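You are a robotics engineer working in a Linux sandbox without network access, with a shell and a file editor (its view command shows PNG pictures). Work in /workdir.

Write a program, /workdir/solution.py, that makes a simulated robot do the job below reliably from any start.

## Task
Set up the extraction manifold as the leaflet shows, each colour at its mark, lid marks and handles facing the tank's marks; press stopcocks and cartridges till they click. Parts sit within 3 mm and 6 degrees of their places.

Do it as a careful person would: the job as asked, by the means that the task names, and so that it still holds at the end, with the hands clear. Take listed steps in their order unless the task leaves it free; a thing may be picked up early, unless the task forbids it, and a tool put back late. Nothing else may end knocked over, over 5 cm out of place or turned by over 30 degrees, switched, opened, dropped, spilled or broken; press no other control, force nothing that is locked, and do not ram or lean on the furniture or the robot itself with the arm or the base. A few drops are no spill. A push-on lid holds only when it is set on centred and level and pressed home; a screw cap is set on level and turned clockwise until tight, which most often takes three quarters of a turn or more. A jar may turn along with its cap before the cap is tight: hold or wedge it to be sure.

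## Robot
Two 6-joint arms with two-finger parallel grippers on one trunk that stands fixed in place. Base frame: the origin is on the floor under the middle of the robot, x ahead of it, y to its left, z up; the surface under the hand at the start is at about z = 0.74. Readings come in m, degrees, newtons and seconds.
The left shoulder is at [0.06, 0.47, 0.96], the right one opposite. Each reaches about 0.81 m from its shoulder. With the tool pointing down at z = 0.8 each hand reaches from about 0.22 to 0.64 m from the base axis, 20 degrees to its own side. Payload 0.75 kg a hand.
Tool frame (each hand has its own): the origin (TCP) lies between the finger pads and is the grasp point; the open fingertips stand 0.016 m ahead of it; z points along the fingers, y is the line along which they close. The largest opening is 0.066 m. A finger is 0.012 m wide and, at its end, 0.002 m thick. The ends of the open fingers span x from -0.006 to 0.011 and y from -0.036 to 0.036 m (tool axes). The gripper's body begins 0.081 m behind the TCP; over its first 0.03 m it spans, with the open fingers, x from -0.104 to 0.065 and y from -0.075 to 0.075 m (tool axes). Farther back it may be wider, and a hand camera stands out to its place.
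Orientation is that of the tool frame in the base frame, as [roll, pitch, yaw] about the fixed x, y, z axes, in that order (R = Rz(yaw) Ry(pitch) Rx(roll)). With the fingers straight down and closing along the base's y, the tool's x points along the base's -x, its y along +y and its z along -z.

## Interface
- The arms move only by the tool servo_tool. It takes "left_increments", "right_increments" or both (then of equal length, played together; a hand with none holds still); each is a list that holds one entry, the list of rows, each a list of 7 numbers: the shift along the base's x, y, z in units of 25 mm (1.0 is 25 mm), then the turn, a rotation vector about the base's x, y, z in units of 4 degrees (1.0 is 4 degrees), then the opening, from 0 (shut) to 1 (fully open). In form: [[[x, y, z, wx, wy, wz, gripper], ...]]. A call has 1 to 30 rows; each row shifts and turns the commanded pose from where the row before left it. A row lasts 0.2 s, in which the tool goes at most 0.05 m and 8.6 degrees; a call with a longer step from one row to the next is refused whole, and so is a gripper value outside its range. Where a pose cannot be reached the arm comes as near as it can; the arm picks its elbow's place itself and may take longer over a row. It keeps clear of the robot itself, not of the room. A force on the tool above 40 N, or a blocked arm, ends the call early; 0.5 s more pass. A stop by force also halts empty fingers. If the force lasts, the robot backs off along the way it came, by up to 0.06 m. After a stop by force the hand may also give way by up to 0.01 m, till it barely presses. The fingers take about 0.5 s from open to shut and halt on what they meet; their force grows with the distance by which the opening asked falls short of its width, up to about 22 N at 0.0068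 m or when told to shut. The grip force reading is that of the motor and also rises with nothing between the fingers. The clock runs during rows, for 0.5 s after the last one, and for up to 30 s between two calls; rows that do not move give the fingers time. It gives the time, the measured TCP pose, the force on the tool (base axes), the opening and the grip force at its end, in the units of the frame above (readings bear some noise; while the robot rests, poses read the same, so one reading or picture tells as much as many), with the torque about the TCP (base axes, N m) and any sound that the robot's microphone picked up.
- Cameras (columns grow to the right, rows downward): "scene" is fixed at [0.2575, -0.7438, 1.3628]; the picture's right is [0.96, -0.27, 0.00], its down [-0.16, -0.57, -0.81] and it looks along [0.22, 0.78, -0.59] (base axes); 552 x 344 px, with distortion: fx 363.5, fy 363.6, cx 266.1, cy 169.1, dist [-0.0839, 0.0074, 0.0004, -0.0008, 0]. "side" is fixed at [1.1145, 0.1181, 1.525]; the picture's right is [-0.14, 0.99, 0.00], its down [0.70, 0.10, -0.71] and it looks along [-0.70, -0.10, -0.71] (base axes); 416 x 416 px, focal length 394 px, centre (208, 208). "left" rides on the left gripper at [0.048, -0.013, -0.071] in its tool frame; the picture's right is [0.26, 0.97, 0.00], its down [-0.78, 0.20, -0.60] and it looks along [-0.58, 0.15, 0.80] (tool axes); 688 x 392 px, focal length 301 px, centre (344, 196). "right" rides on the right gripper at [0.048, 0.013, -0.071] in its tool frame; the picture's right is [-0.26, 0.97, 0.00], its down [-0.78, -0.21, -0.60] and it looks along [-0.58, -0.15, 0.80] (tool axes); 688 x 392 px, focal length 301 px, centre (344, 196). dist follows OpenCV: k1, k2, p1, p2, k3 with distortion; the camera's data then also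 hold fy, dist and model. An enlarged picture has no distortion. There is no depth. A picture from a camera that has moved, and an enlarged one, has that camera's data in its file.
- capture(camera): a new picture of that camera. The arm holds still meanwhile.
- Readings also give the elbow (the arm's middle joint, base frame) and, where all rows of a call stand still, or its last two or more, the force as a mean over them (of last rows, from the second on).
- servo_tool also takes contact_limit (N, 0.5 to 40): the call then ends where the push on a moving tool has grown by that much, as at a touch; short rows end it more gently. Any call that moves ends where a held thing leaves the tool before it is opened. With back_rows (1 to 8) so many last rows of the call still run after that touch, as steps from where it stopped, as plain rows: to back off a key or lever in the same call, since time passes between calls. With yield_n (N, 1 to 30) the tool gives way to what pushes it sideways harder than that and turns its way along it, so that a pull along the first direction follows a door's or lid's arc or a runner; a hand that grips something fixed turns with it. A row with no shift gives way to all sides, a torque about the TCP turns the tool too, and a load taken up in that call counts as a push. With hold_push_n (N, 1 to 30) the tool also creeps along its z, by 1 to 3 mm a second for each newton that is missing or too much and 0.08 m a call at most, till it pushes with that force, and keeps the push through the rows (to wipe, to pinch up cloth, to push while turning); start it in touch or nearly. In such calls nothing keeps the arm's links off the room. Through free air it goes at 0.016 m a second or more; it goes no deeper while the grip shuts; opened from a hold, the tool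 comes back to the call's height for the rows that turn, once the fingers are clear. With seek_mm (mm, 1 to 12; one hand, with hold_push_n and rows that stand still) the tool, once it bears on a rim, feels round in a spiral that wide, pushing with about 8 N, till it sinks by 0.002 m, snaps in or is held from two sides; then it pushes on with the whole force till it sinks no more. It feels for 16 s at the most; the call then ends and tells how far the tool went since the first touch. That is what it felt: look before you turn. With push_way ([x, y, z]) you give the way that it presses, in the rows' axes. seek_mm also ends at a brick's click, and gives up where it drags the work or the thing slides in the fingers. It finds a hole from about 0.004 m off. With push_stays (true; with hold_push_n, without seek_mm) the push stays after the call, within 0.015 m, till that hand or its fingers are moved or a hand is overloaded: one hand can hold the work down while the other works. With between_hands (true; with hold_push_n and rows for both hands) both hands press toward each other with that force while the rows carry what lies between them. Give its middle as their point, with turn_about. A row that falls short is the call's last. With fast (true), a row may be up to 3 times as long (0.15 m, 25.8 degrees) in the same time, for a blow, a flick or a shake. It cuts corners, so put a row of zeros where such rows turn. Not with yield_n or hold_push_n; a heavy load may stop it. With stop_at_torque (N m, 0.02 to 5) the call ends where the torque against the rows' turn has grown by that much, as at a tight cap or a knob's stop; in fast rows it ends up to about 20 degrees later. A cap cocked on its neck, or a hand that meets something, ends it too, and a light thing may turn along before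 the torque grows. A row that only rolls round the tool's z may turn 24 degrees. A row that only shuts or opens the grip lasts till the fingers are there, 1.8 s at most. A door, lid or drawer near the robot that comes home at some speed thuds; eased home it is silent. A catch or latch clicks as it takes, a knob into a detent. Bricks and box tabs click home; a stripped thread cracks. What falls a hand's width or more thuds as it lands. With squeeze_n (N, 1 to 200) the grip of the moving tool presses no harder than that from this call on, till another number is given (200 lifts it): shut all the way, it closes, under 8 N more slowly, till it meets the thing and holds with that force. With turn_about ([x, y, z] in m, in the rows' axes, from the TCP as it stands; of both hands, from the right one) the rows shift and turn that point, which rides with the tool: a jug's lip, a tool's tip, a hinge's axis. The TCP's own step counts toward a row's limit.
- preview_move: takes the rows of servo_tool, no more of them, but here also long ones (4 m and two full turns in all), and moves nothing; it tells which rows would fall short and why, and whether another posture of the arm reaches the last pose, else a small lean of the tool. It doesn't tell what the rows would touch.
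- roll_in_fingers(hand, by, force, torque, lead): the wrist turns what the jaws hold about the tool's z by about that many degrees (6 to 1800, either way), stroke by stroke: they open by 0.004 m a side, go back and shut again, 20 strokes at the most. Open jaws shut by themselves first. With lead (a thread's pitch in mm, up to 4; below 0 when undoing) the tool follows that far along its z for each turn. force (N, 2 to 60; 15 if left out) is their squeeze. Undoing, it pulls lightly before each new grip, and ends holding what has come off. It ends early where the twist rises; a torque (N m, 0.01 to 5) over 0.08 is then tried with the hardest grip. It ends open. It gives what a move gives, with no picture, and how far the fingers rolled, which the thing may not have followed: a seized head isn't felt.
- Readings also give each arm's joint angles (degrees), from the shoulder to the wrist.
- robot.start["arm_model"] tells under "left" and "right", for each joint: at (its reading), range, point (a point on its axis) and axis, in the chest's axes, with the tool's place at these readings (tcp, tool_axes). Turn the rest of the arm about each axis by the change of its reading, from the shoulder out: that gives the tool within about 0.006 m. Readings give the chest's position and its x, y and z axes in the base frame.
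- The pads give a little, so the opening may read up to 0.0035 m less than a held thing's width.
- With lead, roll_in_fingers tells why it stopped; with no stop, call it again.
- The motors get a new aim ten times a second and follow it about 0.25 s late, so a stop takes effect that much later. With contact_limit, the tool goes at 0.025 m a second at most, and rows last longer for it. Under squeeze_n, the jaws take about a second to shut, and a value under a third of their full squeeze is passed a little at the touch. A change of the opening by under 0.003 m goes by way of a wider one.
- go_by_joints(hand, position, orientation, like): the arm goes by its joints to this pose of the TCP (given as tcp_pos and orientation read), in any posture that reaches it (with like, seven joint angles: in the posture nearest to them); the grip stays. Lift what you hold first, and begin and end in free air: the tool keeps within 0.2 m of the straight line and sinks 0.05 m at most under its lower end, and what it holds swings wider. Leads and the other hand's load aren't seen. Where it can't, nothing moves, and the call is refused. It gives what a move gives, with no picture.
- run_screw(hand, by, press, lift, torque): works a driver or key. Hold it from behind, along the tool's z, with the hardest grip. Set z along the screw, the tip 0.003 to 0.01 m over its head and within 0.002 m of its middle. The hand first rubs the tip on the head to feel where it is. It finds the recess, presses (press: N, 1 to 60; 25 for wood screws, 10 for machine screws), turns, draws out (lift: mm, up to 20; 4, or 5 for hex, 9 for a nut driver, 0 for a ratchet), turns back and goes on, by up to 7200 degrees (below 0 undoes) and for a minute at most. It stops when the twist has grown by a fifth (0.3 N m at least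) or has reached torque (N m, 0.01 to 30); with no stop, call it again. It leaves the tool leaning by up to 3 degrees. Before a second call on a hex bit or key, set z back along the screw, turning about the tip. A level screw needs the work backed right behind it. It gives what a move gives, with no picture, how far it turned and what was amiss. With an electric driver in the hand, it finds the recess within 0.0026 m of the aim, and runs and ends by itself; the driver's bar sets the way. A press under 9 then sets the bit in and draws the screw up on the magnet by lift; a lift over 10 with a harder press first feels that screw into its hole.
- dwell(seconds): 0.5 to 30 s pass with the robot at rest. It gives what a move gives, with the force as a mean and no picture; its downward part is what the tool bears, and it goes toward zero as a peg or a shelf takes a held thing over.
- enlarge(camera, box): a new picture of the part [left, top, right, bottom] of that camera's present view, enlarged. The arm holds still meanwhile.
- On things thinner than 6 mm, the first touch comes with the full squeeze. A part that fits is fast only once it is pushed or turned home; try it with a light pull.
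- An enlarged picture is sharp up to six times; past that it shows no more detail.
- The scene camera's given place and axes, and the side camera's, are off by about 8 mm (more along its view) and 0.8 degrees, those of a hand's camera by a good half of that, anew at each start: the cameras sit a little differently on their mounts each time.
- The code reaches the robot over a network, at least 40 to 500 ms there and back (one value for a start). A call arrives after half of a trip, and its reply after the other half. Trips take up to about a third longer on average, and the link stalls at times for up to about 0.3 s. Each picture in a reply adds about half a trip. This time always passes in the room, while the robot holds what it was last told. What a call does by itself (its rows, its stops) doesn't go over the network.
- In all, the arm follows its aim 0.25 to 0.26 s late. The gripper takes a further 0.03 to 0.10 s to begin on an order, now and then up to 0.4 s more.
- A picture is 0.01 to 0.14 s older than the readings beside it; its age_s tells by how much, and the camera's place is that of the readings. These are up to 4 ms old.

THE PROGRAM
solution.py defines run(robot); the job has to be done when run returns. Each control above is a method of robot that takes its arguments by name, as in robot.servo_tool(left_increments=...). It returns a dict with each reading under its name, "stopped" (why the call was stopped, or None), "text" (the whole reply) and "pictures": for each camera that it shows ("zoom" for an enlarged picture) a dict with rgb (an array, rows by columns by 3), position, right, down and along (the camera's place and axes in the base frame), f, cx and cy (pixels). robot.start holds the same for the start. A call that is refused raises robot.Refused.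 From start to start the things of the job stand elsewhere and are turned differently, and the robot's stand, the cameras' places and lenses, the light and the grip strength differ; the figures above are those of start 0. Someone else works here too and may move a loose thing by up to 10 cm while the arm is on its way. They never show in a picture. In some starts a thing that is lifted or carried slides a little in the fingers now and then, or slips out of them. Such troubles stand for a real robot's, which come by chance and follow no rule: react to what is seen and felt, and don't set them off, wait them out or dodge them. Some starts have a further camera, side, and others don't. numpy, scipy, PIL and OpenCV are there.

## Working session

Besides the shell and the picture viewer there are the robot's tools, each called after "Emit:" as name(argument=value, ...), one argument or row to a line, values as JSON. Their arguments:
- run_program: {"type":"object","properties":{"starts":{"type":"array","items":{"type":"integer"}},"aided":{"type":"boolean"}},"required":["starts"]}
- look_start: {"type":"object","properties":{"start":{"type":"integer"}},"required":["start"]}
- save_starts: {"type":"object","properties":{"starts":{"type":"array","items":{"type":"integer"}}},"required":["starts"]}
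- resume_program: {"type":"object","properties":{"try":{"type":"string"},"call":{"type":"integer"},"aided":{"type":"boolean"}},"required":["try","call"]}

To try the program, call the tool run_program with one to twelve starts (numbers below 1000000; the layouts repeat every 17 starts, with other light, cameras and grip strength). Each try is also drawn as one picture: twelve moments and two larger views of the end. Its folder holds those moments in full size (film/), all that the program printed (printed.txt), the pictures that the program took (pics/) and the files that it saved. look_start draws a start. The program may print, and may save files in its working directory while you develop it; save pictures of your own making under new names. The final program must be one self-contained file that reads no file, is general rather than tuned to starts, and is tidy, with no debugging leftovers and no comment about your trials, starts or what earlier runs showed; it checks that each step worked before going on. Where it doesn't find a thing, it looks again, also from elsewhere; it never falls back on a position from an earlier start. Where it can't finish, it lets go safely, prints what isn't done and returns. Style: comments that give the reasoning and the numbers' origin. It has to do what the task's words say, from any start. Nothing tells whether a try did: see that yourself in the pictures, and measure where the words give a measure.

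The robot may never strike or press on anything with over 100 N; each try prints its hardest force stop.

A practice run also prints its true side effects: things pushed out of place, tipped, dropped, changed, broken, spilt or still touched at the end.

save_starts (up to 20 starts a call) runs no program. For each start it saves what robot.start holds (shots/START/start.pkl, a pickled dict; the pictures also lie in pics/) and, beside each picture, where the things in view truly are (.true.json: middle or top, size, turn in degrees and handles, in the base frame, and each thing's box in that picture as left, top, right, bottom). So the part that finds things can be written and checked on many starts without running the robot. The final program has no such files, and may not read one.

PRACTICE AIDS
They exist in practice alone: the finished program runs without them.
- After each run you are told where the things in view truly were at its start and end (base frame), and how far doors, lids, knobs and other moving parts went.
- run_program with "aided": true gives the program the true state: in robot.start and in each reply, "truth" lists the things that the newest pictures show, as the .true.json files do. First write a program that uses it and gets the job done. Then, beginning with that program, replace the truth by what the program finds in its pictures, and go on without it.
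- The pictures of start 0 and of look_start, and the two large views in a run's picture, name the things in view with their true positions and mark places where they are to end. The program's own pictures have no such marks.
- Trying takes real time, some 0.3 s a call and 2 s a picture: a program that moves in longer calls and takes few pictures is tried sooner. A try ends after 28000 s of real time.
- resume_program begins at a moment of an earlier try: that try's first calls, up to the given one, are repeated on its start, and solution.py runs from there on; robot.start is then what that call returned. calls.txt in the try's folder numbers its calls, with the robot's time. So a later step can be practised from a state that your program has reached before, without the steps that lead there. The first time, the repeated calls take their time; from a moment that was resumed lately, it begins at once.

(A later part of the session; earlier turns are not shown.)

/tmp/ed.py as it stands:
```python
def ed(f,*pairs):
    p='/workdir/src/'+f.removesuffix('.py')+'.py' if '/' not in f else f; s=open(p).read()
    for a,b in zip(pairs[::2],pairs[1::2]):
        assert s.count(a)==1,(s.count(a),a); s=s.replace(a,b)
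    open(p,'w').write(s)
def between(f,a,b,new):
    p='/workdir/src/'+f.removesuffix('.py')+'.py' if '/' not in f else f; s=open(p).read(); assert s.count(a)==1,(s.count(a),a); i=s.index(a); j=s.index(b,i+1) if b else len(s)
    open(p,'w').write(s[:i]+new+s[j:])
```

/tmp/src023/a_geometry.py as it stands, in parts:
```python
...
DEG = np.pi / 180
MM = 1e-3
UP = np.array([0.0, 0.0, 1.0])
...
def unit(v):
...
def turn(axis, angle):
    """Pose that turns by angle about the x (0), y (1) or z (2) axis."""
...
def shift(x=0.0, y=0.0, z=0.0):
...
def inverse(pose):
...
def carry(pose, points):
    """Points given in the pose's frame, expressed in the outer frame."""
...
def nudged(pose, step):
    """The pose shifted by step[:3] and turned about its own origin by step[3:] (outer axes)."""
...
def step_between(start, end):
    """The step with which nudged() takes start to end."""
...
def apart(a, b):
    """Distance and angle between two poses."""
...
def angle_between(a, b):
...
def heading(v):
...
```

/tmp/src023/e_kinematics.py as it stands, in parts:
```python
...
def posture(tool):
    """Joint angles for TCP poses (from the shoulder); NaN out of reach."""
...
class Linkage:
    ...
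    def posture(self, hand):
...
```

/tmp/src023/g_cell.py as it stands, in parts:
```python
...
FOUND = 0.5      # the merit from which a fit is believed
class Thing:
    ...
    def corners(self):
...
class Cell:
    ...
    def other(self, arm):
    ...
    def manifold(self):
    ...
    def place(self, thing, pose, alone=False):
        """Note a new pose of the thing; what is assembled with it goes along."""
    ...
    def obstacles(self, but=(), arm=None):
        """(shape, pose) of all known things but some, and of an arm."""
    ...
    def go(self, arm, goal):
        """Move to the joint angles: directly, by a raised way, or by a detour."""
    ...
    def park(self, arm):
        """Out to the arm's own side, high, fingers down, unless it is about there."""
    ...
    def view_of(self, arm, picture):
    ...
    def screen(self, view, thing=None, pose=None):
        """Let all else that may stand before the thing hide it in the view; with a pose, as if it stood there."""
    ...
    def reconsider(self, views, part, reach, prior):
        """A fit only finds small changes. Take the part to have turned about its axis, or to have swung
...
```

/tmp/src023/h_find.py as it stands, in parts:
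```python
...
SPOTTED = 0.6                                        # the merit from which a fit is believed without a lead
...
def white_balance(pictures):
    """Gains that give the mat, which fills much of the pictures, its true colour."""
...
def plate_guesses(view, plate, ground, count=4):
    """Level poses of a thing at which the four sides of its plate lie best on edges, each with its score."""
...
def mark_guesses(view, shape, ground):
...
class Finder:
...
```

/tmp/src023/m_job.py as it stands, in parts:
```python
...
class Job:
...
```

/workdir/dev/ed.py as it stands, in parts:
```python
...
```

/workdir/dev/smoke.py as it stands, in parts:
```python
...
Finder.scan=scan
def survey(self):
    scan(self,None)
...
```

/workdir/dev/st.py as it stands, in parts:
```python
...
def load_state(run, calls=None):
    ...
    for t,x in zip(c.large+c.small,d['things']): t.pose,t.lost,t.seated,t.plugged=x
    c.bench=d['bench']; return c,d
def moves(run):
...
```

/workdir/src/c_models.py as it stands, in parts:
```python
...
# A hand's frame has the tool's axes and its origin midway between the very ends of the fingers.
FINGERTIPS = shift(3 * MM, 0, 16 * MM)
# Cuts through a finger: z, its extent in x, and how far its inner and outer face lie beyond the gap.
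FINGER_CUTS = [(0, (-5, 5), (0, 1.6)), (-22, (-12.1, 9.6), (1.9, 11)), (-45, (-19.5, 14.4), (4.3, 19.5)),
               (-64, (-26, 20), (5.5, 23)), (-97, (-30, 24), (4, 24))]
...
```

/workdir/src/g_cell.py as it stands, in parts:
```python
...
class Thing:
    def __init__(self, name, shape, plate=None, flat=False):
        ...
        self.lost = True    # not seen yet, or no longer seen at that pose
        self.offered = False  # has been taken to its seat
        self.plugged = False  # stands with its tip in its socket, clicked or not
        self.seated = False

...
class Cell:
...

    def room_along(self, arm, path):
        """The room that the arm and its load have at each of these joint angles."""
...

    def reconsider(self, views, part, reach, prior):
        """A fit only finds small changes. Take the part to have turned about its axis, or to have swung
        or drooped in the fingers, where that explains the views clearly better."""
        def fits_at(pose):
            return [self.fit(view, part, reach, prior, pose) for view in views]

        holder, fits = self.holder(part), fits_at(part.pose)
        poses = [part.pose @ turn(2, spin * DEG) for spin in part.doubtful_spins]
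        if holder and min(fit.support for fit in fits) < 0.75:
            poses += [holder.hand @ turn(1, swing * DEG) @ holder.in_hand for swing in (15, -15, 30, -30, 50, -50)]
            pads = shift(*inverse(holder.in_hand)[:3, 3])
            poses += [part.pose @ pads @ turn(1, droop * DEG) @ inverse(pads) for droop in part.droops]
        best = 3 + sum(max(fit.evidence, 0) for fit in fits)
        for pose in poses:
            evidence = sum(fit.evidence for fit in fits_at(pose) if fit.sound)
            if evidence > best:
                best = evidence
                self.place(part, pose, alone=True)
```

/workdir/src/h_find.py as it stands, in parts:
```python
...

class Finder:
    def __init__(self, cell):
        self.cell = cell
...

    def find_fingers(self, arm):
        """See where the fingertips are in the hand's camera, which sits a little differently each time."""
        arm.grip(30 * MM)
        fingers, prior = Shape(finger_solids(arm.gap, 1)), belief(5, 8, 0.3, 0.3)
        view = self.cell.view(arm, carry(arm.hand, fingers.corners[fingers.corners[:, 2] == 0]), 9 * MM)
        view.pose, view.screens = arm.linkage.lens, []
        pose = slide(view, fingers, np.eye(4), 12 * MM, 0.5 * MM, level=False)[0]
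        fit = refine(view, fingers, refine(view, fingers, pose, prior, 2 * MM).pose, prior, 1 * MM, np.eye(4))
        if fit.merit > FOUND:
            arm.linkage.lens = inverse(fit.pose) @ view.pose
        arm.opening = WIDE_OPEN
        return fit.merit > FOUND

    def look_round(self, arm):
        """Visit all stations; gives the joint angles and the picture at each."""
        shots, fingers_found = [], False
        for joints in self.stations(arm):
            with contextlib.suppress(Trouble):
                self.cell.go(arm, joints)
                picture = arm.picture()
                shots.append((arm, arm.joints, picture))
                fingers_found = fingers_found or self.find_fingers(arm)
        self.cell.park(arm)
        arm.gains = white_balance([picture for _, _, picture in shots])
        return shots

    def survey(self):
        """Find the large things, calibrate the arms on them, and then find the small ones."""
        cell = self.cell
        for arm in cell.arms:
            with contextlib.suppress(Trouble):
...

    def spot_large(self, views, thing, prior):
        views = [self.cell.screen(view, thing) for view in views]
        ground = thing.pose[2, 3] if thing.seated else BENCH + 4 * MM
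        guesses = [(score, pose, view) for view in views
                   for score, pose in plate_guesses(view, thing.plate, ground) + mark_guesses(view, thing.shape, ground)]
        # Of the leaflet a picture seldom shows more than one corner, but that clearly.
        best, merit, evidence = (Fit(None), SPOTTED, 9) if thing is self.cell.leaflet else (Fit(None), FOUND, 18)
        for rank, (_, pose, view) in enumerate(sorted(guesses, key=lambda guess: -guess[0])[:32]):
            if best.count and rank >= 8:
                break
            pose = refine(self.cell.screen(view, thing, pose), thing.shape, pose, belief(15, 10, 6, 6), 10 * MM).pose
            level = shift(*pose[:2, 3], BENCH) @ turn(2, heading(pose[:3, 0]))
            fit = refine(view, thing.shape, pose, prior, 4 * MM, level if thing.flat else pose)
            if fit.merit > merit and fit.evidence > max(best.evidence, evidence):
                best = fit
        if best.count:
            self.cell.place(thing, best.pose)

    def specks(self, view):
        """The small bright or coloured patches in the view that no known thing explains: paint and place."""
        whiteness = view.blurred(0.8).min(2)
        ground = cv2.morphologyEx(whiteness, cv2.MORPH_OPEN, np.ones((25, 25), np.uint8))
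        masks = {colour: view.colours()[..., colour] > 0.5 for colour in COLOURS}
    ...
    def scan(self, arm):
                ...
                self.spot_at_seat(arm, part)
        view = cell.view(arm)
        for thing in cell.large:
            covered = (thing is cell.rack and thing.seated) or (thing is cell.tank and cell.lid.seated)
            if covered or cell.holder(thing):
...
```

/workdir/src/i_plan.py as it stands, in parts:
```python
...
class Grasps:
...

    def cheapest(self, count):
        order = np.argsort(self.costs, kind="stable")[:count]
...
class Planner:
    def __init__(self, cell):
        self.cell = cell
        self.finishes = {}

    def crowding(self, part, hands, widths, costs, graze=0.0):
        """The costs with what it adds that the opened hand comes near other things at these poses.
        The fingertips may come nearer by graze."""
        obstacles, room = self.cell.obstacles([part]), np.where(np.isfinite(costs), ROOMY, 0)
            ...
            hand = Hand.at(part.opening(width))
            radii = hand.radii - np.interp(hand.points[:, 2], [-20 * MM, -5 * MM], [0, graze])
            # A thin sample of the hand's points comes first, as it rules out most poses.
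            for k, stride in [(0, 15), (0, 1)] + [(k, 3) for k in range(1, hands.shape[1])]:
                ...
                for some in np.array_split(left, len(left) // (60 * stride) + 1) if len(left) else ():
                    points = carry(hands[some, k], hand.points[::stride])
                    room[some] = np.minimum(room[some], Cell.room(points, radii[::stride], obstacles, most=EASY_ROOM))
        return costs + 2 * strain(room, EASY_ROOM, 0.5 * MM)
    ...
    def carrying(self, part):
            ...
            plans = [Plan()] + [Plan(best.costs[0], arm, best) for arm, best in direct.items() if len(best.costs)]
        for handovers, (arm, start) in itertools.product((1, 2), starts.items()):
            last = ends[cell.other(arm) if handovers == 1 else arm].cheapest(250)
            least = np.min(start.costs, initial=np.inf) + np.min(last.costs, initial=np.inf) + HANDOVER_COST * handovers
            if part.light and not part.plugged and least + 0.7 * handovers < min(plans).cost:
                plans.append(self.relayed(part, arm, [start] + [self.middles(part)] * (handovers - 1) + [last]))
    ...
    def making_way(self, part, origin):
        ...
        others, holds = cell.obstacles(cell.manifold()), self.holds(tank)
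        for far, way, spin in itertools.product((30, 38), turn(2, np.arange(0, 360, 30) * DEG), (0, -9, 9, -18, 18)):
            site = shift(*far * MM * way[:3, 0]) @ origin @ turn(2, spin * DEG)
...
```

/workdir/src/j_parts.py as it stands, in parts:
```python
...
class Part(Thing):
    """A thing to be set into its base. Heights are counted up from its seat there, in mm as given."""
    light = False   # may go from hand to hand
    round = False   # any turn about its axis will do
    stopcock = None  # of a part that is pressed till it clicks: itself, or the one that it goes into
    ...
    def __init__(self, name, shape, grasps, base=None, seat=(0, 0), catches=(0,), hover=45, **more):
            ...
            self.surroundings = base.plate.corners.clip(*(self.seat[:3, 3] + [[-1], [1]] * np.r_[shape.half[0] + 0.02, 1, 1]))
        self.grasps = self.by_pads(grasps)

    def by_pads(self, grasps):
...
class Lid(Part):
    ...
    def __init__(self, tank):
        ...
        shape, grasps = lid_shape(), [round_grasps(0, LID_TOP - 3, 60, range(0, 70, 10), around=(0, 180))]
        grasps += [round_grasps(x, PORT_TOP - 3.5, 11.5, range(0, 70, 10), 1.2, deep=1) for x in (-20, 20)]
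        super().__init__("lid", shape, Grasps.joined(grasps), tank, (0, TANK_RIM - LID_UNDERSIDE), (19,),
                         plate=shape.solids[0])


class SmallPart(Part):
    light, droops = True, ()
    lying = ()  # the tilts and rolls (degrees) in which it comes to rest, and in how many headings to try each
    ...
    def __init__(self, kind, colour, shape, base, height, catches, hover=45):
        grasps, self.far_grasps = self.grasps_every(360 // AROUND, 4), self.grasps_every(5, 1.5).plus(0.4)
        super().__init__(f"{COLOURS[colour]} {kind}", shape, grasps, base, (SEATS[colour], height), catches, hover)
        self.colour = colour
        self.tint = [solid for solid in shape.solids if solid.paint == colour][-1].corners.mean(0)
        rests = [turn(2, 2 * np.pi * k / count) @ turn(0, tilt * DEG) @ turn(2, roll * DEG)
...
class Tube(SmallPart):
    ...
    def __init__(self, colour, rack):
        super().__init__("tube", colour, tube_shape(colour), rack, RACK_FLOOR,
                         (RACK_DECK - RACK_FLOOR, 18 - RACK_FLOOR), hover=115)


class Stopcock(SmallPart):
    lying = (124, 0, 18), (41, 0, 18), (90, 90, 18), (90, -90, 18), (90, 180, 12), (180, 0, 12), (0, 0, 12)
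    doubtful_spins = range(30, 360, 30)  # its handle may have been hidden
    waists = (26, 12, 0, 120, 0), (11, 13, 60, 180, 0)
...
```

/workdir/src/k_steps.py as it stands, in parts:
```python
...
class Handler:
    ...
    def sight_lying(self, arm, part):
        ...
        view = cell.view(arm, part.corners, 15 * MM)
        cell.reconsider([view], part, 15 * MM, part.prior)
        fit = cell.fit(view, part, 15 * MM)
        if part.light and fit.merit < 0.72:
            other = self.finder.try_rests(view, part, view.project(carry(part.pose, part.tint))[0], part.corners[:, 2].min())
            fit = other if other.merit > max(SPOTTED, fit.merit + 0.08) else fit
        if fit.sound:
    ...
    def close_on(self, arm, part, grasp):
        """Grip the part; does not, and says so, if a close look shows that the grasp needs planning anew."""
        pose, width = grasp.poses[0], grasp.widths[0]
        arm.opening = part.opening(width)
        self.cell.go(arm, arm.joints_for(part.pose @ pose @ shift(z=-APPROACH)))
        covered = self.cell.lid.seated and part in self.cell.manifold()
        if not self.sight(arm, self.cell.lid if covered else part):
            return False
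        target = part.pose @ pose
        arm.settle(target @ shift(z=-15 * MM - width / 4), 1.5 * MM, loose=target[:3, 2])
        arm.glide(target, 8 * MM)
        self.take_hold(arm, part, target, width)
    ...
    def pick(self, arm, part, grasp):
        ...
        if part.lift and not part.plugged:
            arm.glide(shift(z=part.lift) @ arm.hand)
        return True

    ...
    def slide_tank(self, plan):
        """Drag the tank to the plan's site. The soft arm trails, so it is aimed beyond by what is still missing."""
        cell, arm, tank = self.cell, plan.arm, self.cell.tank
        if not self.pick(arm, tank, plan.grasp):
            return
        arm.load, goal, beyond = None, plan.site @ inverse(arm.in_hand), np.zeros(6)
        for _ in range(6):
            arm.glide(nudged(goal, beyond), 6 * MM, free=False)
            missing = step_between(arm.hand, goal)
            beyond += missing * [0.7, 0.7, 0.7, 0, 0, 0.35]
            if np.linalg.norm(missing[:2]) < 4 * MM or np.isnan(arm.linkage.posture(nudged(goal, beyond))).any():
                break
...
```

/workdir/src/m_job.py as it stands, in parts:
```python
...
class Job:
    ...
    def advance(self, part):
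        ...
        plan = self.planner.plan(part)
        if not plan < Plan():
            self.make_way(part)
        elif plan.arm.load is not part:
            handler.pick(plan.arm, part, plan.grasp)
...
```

```bash
cd /workdir/dev; cat > /tmp/e1.py <<'E'
from ed import *
# fingers
between('h_find','    def find_fingers(self, arm):','    def survey(self):','''    def find_fingers(self, arm):
        """See where the fingertips are in the hand's camera, which sits a little differently each time."""
        arm.grip(30 * MM)
        arm.opening = WIDE_OPEN
        fingers, prior = Shape(finger_solids(arm.gap, 1)), belief(5, 8, 0.3, 0.3)
        view = self.cell.view(arm, carry(arm.hand, fingers.corners[fingers.corners[:, 2] == 0]), 9 * MM)
        view.pose, view.screens = arm.linkage.lens, []
        pose = slide(view, fingers, np.eye(4), 12 * MM, 0.5 * MM, level=False)[0]
        return refine(view, fingers, refine(view, fingers, pose, prior, 2 * MM).pose, prior, 1 * MM, np.eye(4))

    def look_round(self, arm):
        """Visit all stations; gives the joint angles and the picture at each."""
        shots, found, alike = [], [], []
        for joints in self.stations(arm):
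            with contextlib.suppress(Trouble):
                self.cell.go(arm, joints)
                picture = arm.picture()
                shots.append((arm, arm.joints, picture))
                # An edge behind the fingers may mislead, so they are looked at till three pictures agree.
                if len(alike) < 3 and (fit := self.find_fingers(arm)).merit > FOUND:
                    found.append(step_between(np.eye(4), fit.pose))
                    alike = max(([a for a in found if np.linalg.norm((a - b)[:3]) < 1.5 * MM] for b in found), key=len)
        if not alike:
            raise Trouble(f"the {arm.side} camera does not show the fingers")
        arm.linkage.lens = inverse(nudged(np.eye(4), np.mean(alike, 0))) @ arm.linkage.lens
        self.cell.park(arm)
        arm.gains = white_balance([picture for _, _, picture in shots])
        return shots

''')
ed('h_find','''class Finder:
''','''def tumbled_guesses(view, thing, ground):
    """Poses, with scores, of a long thing that has fallen: it may lie on any side, or lean on something."""
    for (_, level), roll in itertools.product(plate_guesses(view, thing.plate, ground), range(0, 360, 18)):
        pose = level @ turn(0, roll * DEG)
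        pose[2, 3] += ground - carry(pose, thing.shape.corners)[:, 2].min()
        middle, pixel = carry(pose, thing.shape.middle), view.project(carry(level, thing.shape.middle))[0]
        yield slide(view, thing.shape, shift(*view.at_height(pixel, middle[2]) - middle) @ pose, 30 * MM, 3 * MM)[::-1]


class Finder:
''')
between('h_find','    def spot_large(self, views, thing, prior):','    def specks(self, view):','''    def spot_large(self, views, thing, prior):
        cell, guesses = self.cell, []
        ground = thing.pose[2, 3] if thing.seated else BENCH + 4 * MM
        for view in views:
            found = plate_guesses(cell.screen(view, thing), thing.plate, ground) + mark_guesses(view, thing.shape, ground)
            if thing.handled and not thing.seated:
                found += [*tumbled_guesses(view, thing, ground), *tumbled_guesses(view, thing, BENCH + TANK_RIM * MM)]
            guesses += [(score, pose, view) for score, pose in found]
        # Of the leaflet a picture seldom shows more than one corner, but that clearly.
        best, merit, evidence = (Fit(None), SPOTTED, 9) if thing is cell.leaflet else (Fit(None), FOUND, 18)
        for rank, (_, pose, view) in enumerate(sorted(guesses, key=lambda guess: -guess[0])[:32]):
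            if best.count and rank >= 8 and not thing.handled:
                break
            pose = refine(cell.screen(view, thing, pose), thing.shape, pose, belief(15, 10, 6, 6), 10 * MM).pose
            level = shift(*pose[:2, 3], BENCH) @ turn(2, heading(pose[:3, 0]))
            fit = refine(view, thing.shape, pose, prior, 4 * MM, level if thing.flat else pose)
            if fit.merit > merit and fit.evidence > max(best.evidence, evidence) and not cell.taken(thing, fit.pose):
                best = fit
        if best.count:
            cell.place(thing, best.pose)

''')
ed('g_cell','''        self.offered = False  # has been taken to its seat
''','''        self.handled = False  # has been lifted, and so may have fallen
        self.offered = False  # has been taken to its seat
''',
'''    def room_along(self, arm, path):''','''    def taken(self, thing, pose):
        """Whether a loose thing would, at this pose, be well inside what has been set into the tank."""
        inside = [(part.shape, part.pose) for part in self.manifold()[1:] if not part.lost]
        return thing not in self.manifold() and np.mean(
            self.room(carry(pose, thing.shape.skin)[:, None], 0, inside, bench=False) < 3 * MM) > 0.15

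    def room_along(self, arm, path):''')
between('g_cell','    def reconsider(self, views, part, reach, prior):',None,'''    def reconsider(self, views, part, reach, prior):
        """A fit only finds small changes. Take the part to have swung or drooped in the fingers where that
        explains the views clearly better, or to be turned about its axis where its handle shows so."""
        def fits_at(pose):
            return [self.fit(view, part, reach, prior, pose) for view in views]

        def take_best(poses, evidence):
            best = 3 + sum(max(evidence(fit), 0) for fit in fits_at(part.pose))
            for pose in poses:
                total = sum(evidence(fit) for fit in fits_at(pose) if fit.sound)
                if total > best:
                    best = total
                    self.place(part, pose, alone=True)

        holder = self.holder(part)
        if holder and min(fit.support for fit in fits_at(part.pose)) < 0.75:
            pads = shift(*inverse(holder.in_hand)[:3, 3])
            take_best([holder.hand @ turn(1, swing * DEG) @ holder.in_hand for swing in (15, -15, 30, -30, 50, -50)]
                      + [part.pose @ pads @ turn(1, droop * DEG) @ inverse(pads) for droop in part.droops],
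                      lambda fit: fit.evidence)
        if part.doubtful_spins:
            take_best([part.pose @ turn(2, spin * DEG) for spin in part.doubtful_spins], lambda fit: fit.colour_evidence)


''')
ed('k_steps','''        cell.reconsider([view], part, 15 * MM, part.prior)
        fit = cell.fit(view, part, 15 * MM)
        if part.light and fit.merit < 0.72:
''','''        fit = cell.fit(view, part, 15 * MM)
        if part.light and (fit.merit < 0.72 or fit.colour_evidence < 0):
''',
'fit = other if other.merit > max(SPOTTED, fit.merit + 0.08) else fit','fit = other if other.merit > SPOTTED and other.evidence > fit.evidence + 5 else fit',
'''        target = part.pose @ pose
''','''        target, hand = part.pose @ pose, Hand.at(arm.opening)
        # In a tight spot, the room is shared out between the part and what stands beside it.
        fingers = carry(target, hand.points[hand.points[:, 2] > -APPROACH])
        room = Cell.room(fingers, 0, self.cell.obstacles([part]), bench=False, most=part.spare)
        arm.opening = min(arm.opening, width + max(part.spare + room, 7 * MM))
''',
'''            arm.glide(shift(z=part.lift) @ arm.hand)
''','''            part.handled = True
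            arm.glide(shift(z=part.lift) @ arm.hand)
''',
'''        """Drag the tank to the plan's site. The soft arm trails, so it is aimed beyond by what is still missing."""
''','''        """Drag the tank to the plan's site. The soft arm trails, so it is aimed beyond by what is still missing.
        Its waist alone is too soft to start the tank, so that is kept sliding to and fro along the arm."""
''',
'''        for _ in range(6):
            arm.glide(nudged(goal, beyond), 6 * MM, free=False)
''','''        sways = np.outer([1, 1, -1, -1] * 2 + [0], 6 * MM * unit((goal - arm.linkage.base)[:3, 3] * [1, 1, 0]))
        for _ in range(6):
            arm.glide(nudged(goal, beyond), 6 * MM, free=False)
            arm.send(shift(*sways.T) @ arm.aim)
''',
'np.linalg.norm(missing[:2]) < 4 * MM','np.linalg.norm(missing[:2]) < 3 * MM')
ed('i_plan','''        The fingertips may come nearer by graze."""''','''        The fingertips may come nearer by graze to what is under them."""''',
'''            radii = hand.radii - np.interp(hand.points[:, 2], [-20 * MM, -5 * MM], [0, graze])
''','''            raised = np.outer(np.interp(hand.points[:, 2], [-20 * MM, -5 * MM], [0, graze]), UP)
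''',
'''                    points = carry(hands[some, k], hand.points[::stride])
                    room[some] = np.minimum(room[some], Cell.room(points, radii[::stride], obstacles, most=EASY_ROOM))''',
'''                    points = carry(hands[some, k], hand.points[::stride]) + raised[::stride]
                    room[some] = np.minimum(room[some], Cell.room(points, hand.radii[::stride], obstacles, most=EASY_ROOM))''',
'''        for handovers, (arm, start) in itertools.product((1, 2), starts.items()):
''','''        for handovers, (arm, start) in itertools.product((1, 2), starts.items()):
            start = start.plus(0 if part.light else 2 * STOPOVER_COST)  # a heavy part is rather laid down
''',
'if part.light and not part.plugged and least','if not part.plugged and least',
'itertools.product((30, 38), turn(2, np.arange(0, 360, 30) * DEG), (0, -9, 9, -18, 18))','itertools.product((30, 40), turn(2, np.arange(0, 360, 20) * DEG), (0, -11, 11, -22, 22))',
'''    def cheapest(self, count):''','''    def shunning(self, grasp):
        """With that grasp and those like it made dearer."""
        unlike = np.linalg.norm((self.poses - grasp.poses)[:, :3] * [1, 1, 1, 50], axis=(1, 2))
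        return self.plus(np.clip(1 - unlike, 0, 0.7))

    def cheapest(self, count):''')
ed('j_parts','''        self.grasps = self.by_pads(grasps)
''','''        self.grasps, self.far_grasps = self.by_pads(grasps), grasps[:0]
''',
'''        grasps, self.far_grasps = self.grasps_every(360 // AROUND, 4), self.grasps_every(5, 1.5).plus(0.4)
''','''        grasps = self.grasps_every(360 // AROUND, 4)
''',
'''        self.colour = colour
''','''        self.colour, self.far_grasps = colour, self.grasps_every(5, 1.5).plus(0.4)
''',
'''    light = False   # may go from hand to hand
''','''    light = False   # goes easily from hand to hand
''',
'''for x in (-20, 20)]
''','''for x in (-20, 20)]
        # Should it fall on its back or its side, it is taken from below or by an edge, and passed to the other hand.
        grasps += [round_grasps(x, LID_UNDERSIDE + 3, 60, range(120, 190, 10), around=(0, 180)) for x in (-20, 20)]
        edge = round_grasps(0, 22, 10, range(0, 70, 15), around=(0, 180))
        grasps += [Grasps(shift(x * MM, 0, (LID_TOP - 5) * MM) @ turn(0, side * DEG) @ edge.poses, edge.widths, 1.0)
                   for x in (-25, 25) for side in (-90, 90)]
''',
'''                         (RACK_DECK - RACK_FLOOR, 18 - RACK_FLOOR), hover=115)
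''','''                         (RACK_DECK - RACK_FLOOR, 18 - RACK_FLOOR), hover=115)

    def seating(self, grasps):
        """A camera that looks straight down the tube sees nothing of its band."""
        return super().seating(grasps) + strain(np.linalg.norm(carry(grasps, LENS)[..., :2], axis=-1), 20 * MM, -1 * MM)
''')
ed('c_models','''FINGERTIPS = shift(3 * MM, 0, 16 * MM)
''','''FINGERTIPS = shift(3 * MM, 0, 16 * MM)
LENS = np.array([45, 0, -87]) * MM  # about where its camera is
''')
ed('m_job','''        if not plan < Plan():
            self.make_way(part)
        elif plan.arm.load is not part:''','''        if not plan < Plan():
            self.make_way(part)
        elif plan.arm.load is not part:''')
ed('k_steps','''        """Grip the part; does not, and says so, if a close look shows that the grasp needs planning anew."""
''','''        """Grip the part; does not, and says so, if a close look shows that the grasp needs planning anew."""
        try:
            return self.reach_for(arm, part, grasp)
        except Trouble:
            if not part.lost:
                part.grasps, part.far_grasps = part.grasps.shunning(grasp), part.far_grasps.shunning(grasp)
            raise

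    def reach_for(self, arm, part, grasp):
''')
E
python3 /tmp/e1.py; cat > z4.py <<'E'
# replay of spot_large on whole pictures: run from to thing
from st import *
run=sys.argv[1]; c,d=load_state(run); t={x.name:x for x in c.large}[sys.argv[4]]; F=Finder(c); ims=[]
tr=d['truth'][t.name]; print(tr)
for f in sorted(glob.glob(f'/workdir/runs/{run}/pics/*.png')):
    n,side=os.path.basename(f)[:-4].split('_')
    if side not in('left','right') or not int(sys.argv[2])<=int(n)<=int(sys.argv[3]): continue
    p=json.load(open(f[:-3]+'json')); p['rgb']=cv2.imread(f)[:,:,::-1]; a=getattr(c,side)
    a.joints=posture(inverse(a.linkage.shoulder)@camera_in(p)@inverse(a.mount)); a.gap=.066
    o=c.other(a); o.joints=np.array([20*o.mirror,-25,105,0,90,-20*o.mirror])*DEG
    v=c.view_of(a,p); t.pose=None; t.lost=True; t.handled=True; t.seated=False; t0=time.time(); F.spot_large([v],t,t.prior)
    if t.lost: print(n,side,'-',round(time.time()-t0,1)); continue
    ft=c.fit(v,t,2*MM); print(n,side,(t.middle-tr['centre'])/MM,round(angle_between(t.pose[:3,2],UP)/DEG),round(heading(t.pose[:3,0])/DEG),round(float(ft.merit),2),ft.count,round(time.time()-t0,1))
E
export OPENBLAS_NUM_THREADS=1; python3 z4.py 023_start13 344 400 lid; grep -n "left the tool" ../runs/022_start14/log.txt | head -3 | cut -c1-80
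```

```text
{'name': 'manifold lid', 'centre': [0.468, 0.19, 0.761], 'size': [0.236, 0.06, 0.041], 'yaw': -180.0, 'tilt': 180, 'foot_top_z': [0.74, 0.781], 'call': 336}
344 left - 3.8
345 left - 4.4
347 right - 4.9
350 left [-114.49  153.54   31.05] 108 88 0.59 314 4.8
353 right [ 237.24 -283.26    6.79] 136 93 0.62 67 3.9
356 left [ 4.33 -0.69  3.22] 172 180 0.83 113 3.7
360 right [ -3.22 -43.83  16.12] 54 -4 0.7 73 4.7
363 left [ 4.23 -0.24  3.35] 173 -180 0.8 113 4.9
366 right - 4.0
369 left - 4.3
373 right [ 4.36 -0.02  5.27] 170 0 0.78 112 4.3
378 left [ 5.92  1.22 -1.66] 180 180 0.92 134 3.6
487:733s c358 TEXT [] stopped in row 19 (left hand): the held thing left the too
488:733s c358 TROUBLE the left arm was stopped: stopped in row 19 (left hand): t
```

```bash
cd /workdir/dev; cat >> z4.py <<'E'
    ims.append(label(draw(v,[(t.shape,t.pose)],.8),f'{n} {ft.merit:.2f}'))
grid(ims[:9],3)
E
export OPENBLAS_NUM_THREADS=1; rm -f /tmp/a.png; python3 z4.py 023_start13 350 360 lid >/dev/null
```

```text
(no output)
```

View /tmp/a.png

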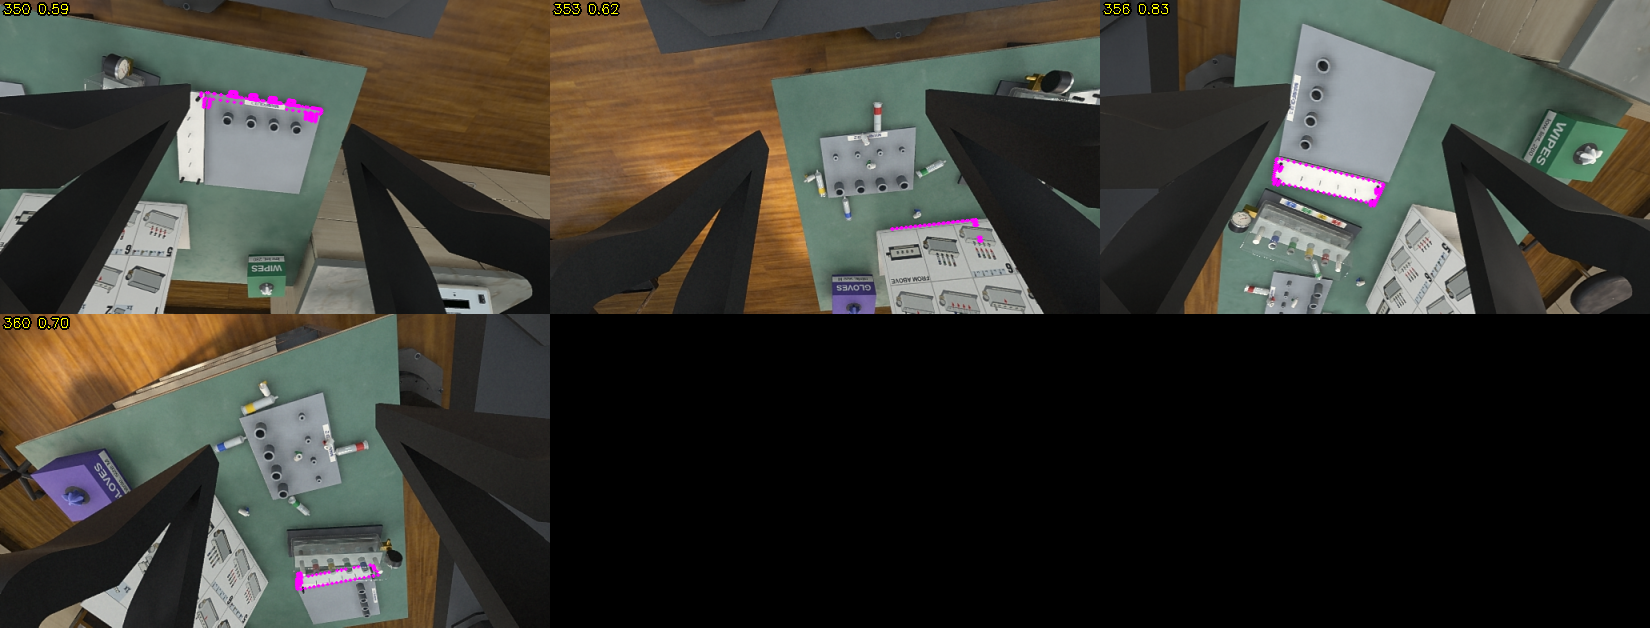

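```bash
cd /workdir/dev; cat > /tmp/e1.py <<'E'
from ed import *
ed('h_find','''        self.cell = cell

    @staticmethod
    def stations''','''        self.cell = cell
        self.scanned = collections.deque(maxlen=8)  # the latest whole views

    @staticmethod
    def stations''',
'''            if fit.merit > merit and fit.evidence > max(best.evidence, evidence) and not cell.taken(thing, fit.pose):
                best = fit
        if best.count:
            cell.place(thing, best.pose)
''','''            if fit.merit > merit and fit.evidence > max(best.evidence, evidence) and self.plausible(thing, fit):
                best = fit
        if best.count:
            cell.place(thing, best.pose)

    def plausible(self, thing, fit):
        """A loose thing is not inside another. One that may lie on any side must be seen from two places."""
        cell, eye = self.cell, fit.outline.view.pose
        if thing in cell.manifold():
            return True
        solid = [(other.shape, other.pose) for other in cell.manifold()[1:] + [cell.leaflet] if not other.lost]
        if np.mean(Cell.room(carry(fit.pose, thing.shape.skin)[:, None], 0, solid, bench=False) < 3 * MM) > 0.15:
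            return False
        others = (cell.fit(view, thing, 5 * MM, belief(3, 3, 4, 2), fit.pose)
                  for view in self.scanned if apart(view.pose, eye)[0] > 0.1)
        return not thing.handled or any(min(other.merit, fit.merit) > 0.67 and other.count > 80 for other in others)
''',
'''        view = cell.view(arm)
''','''        view = cell.view(arm)
        self.scanned.append(view)
''')
between('g_cell','    def taken(self, thing, pose):','    def room_along','')
ed('/workdir/dev/z4.py','F.spot_large','F.scanned.append(v); F.spot_large')
E
python3 /tmp/e1.py;export OPENBLAS_NUM_THREADS=1; python3 z4.py 023_start13 344 400 lid; ls ../runs/022_start14/pics | grep -E "left.png|right.png" | awk -F_ '$1>400' | head -30 | tr '\n' ' '; sed -i "s/c.bench=d\['bench'\]/c.bench=d.get('bench',c.bench)/" st.py;  python3 z4.py 022_start14 410 480 lid
```

```text
{'name': 'manifold lid', 'centre': [0.468, 0.19, 0.761], 'size': [0.236, 0.06, 0.041], 'yaw': -180.0, 'tilt': 180, 'foot_top_z': [0.74, 0.781], 'call': 336}
344 left - 3.3
345 left - 3.1
347 right - 4.1
350 left - 4.7
353 right - 5.5
356 left [ 4.33 -0.69  3.22] 172 180 0.83 113 5.3
360 right - 4.2
363 left [ 4.23 -0.24  3.35] 173 -180 0.8 113 3.7
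366 right - 2.9
369 left - 3.2
373 right [ 4.36 -0.02  5.27] 170 0 0.78 112 3.6
378 left [ 5.92  1.22 -1.66] 180 180 0.92 134 3.4
403_left.png 408_left.png 409_right.png 411_left.png 414_right.png 416_left.png Traceback (most recent call last):
  File "/workdir/dev/z4.py", line 3, in <module>
    run=sys.argv[1]; c,d=load_state(run); t={x.name:x for x in c.large}[sys.argv[4]]; F=Finder(c); ims=[]
                         ~~~~~~~~~~^^^^^
  File "/workdir/dev/st.py", line 8, in load_state
    for t,x in zip(c.large+c.small,d['things']): t.pose,t.lost,t.seated,t.plugged=x
                                                 ^^^^^^^^^^^^^^^^^^^^^^^^^^^^^^^^
ValueError: not enough values to unpack (expected 4, got 3)
```

```bash
cd /workdir/dev; sed -i "s/t.pose,t.lost,t.seated,t.plugged=x/t.pose,t.lost,t.seated,t.plugged=(*x,False)[:4]/" st.py; export OPENBLAS_NUM_THREADS=1; python3 z4.py 022_start14 400 480 lid; cat smoke.py
```

```text
{'name': 'manifold lid', 'centre': [0.47, 0.456, 0.765], 'size': [0.236, 0.06, 0.041], 'yaw': 153.0, 'tilt': 176, 'foot_top_z': [0.736, 0.794], 'call': 369}
403 left - 3.8
408 left - 4.6
409 right - 3.6
411 left - 3.8
414 right - 3.9
416 left [-0.91  3.29  3.23] 177 153 0.91 129 4.8
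# control-flow test with an ideal robot and ideal vision
from p1 import *
import traceback, v1
rng=np.random.default_rng(1); N=[0,0]; FAIL=float(os.environ.get('FAIL',0))
def send(self,aims,**k):
    N[0]+=1; assert np.isfinite(np.array(aims)).all(); self.aim=aims[-1]; q=posture(inverse(self.linkage.shoulder)@self.aim); q2=q
    for _ in range(3): q2=q+sag(q2)
    assert np.isfinite(q2).all()
    self.take_joints(q2); self.gap=self.opening or getattr(self,'w',.012)
    if rng.random()<FAIL: raise Trouble('random')
Arm.send=send
def picture(self,box=None): N[1]+=1; return self.wide
Arm.picture=picture
_th=Handler.take_hold
def th(arm,part,target,width): arm.w=width-.001; _th(arm,part,target,width)
Handler.take_hold=staticmethod(th)
Cell.reconsider=lambda *a:None
def fit(self,view,thing,reach,prior=None):
    o=Outline(self.screen(view,thing),thing.shape,thing.pose)
    if len(o.points)<6: return Fit(thing.pose)
    r=o.rates(thing.pose[:3,3])*4; return Fit(thing.pose,o,.8,r.T@r)
Cell.fit=fit
def press(self):
    if not self.part.plugged: self.arm.clicks+=1
Plugger.press=press
_ss=Plugger.sight_stopcock
def ss(s): _ss(s); s.part.stopcock.pose=s.part.stopcock.pose@turn(2,rng.normal(0,2*DEG))
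Plugger.sight_stopcock=ss
_pl=Planner.plan
def pl(s,p):
    r=_pl(s,p); print(f"{p.name[0]}{p.name.split()[-1][0]}{r.cost:.1f}",end=' ',flush=True); return r
Planner.plan=pl
_mw=Planner.making_way
def mw(s,p,o):
    t=time.time(); r=_mw(s,p,o); print('SLIDE',r.cost,r.arm and gs(r.grasp),r.arm and step_between(o,r.site)/U,round(time.time()-t)); return r
Planner.making_way=mw
_fo=Arm.follow
def fo(a,path,*k,**kw):
    if a.load and sys._getframe(1).f_code.co_name=='go' and os.environ.get('WAY'):
        P=a.linkage.hand(np.vstack([a.joints,path]))@a.in_hand; m=carry(P,a.load.shape.middle); d=unit((m[-1]-m[0])[:2]); print(f"[{len(path)} side{np.abs((m-m[0])[:,:2]@[d[1],-d[0]]).max()/MM:.0f} up{(m[:,2].max()-m[[0,-1],2].max())/MM:.0f}"+(f" tilt{angle_between(P[:,:3,2],UP).max()/DEG:.0f}" if not a.load.light else '')+']',end=' ')
    _fo(a,path,*k,**kw)
Arm.follow=fo
def scan(self,arm):
    for t in self.cell.known(): t.lost=False
Finder.scan=scan
def survey(self):
    scan(self,None)
    for arm in self.cell.arms: arm.take_joints(np.array([20*arm.mirror,-25,105,0,90,-20*arm.mirror])*DEG); arm.aim=arm.aim_for(arm.joints)
Finder.survey=survey
_CELL=Cell
for s in map(int,sys.argv[1:]):
    cc=mkcell(s)
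    class Fake:
        def __new__(k,r): return cc
        room=staticmethod(_CELL.room)
    v1.Cell=Fake; r=R(); r.Refused=KeyboardInterrupt; N[:]=0,0; t=time.time()
    run(r); print(s,N,round(time.time()-t),flush=True); v1.Cell=_CELL
```

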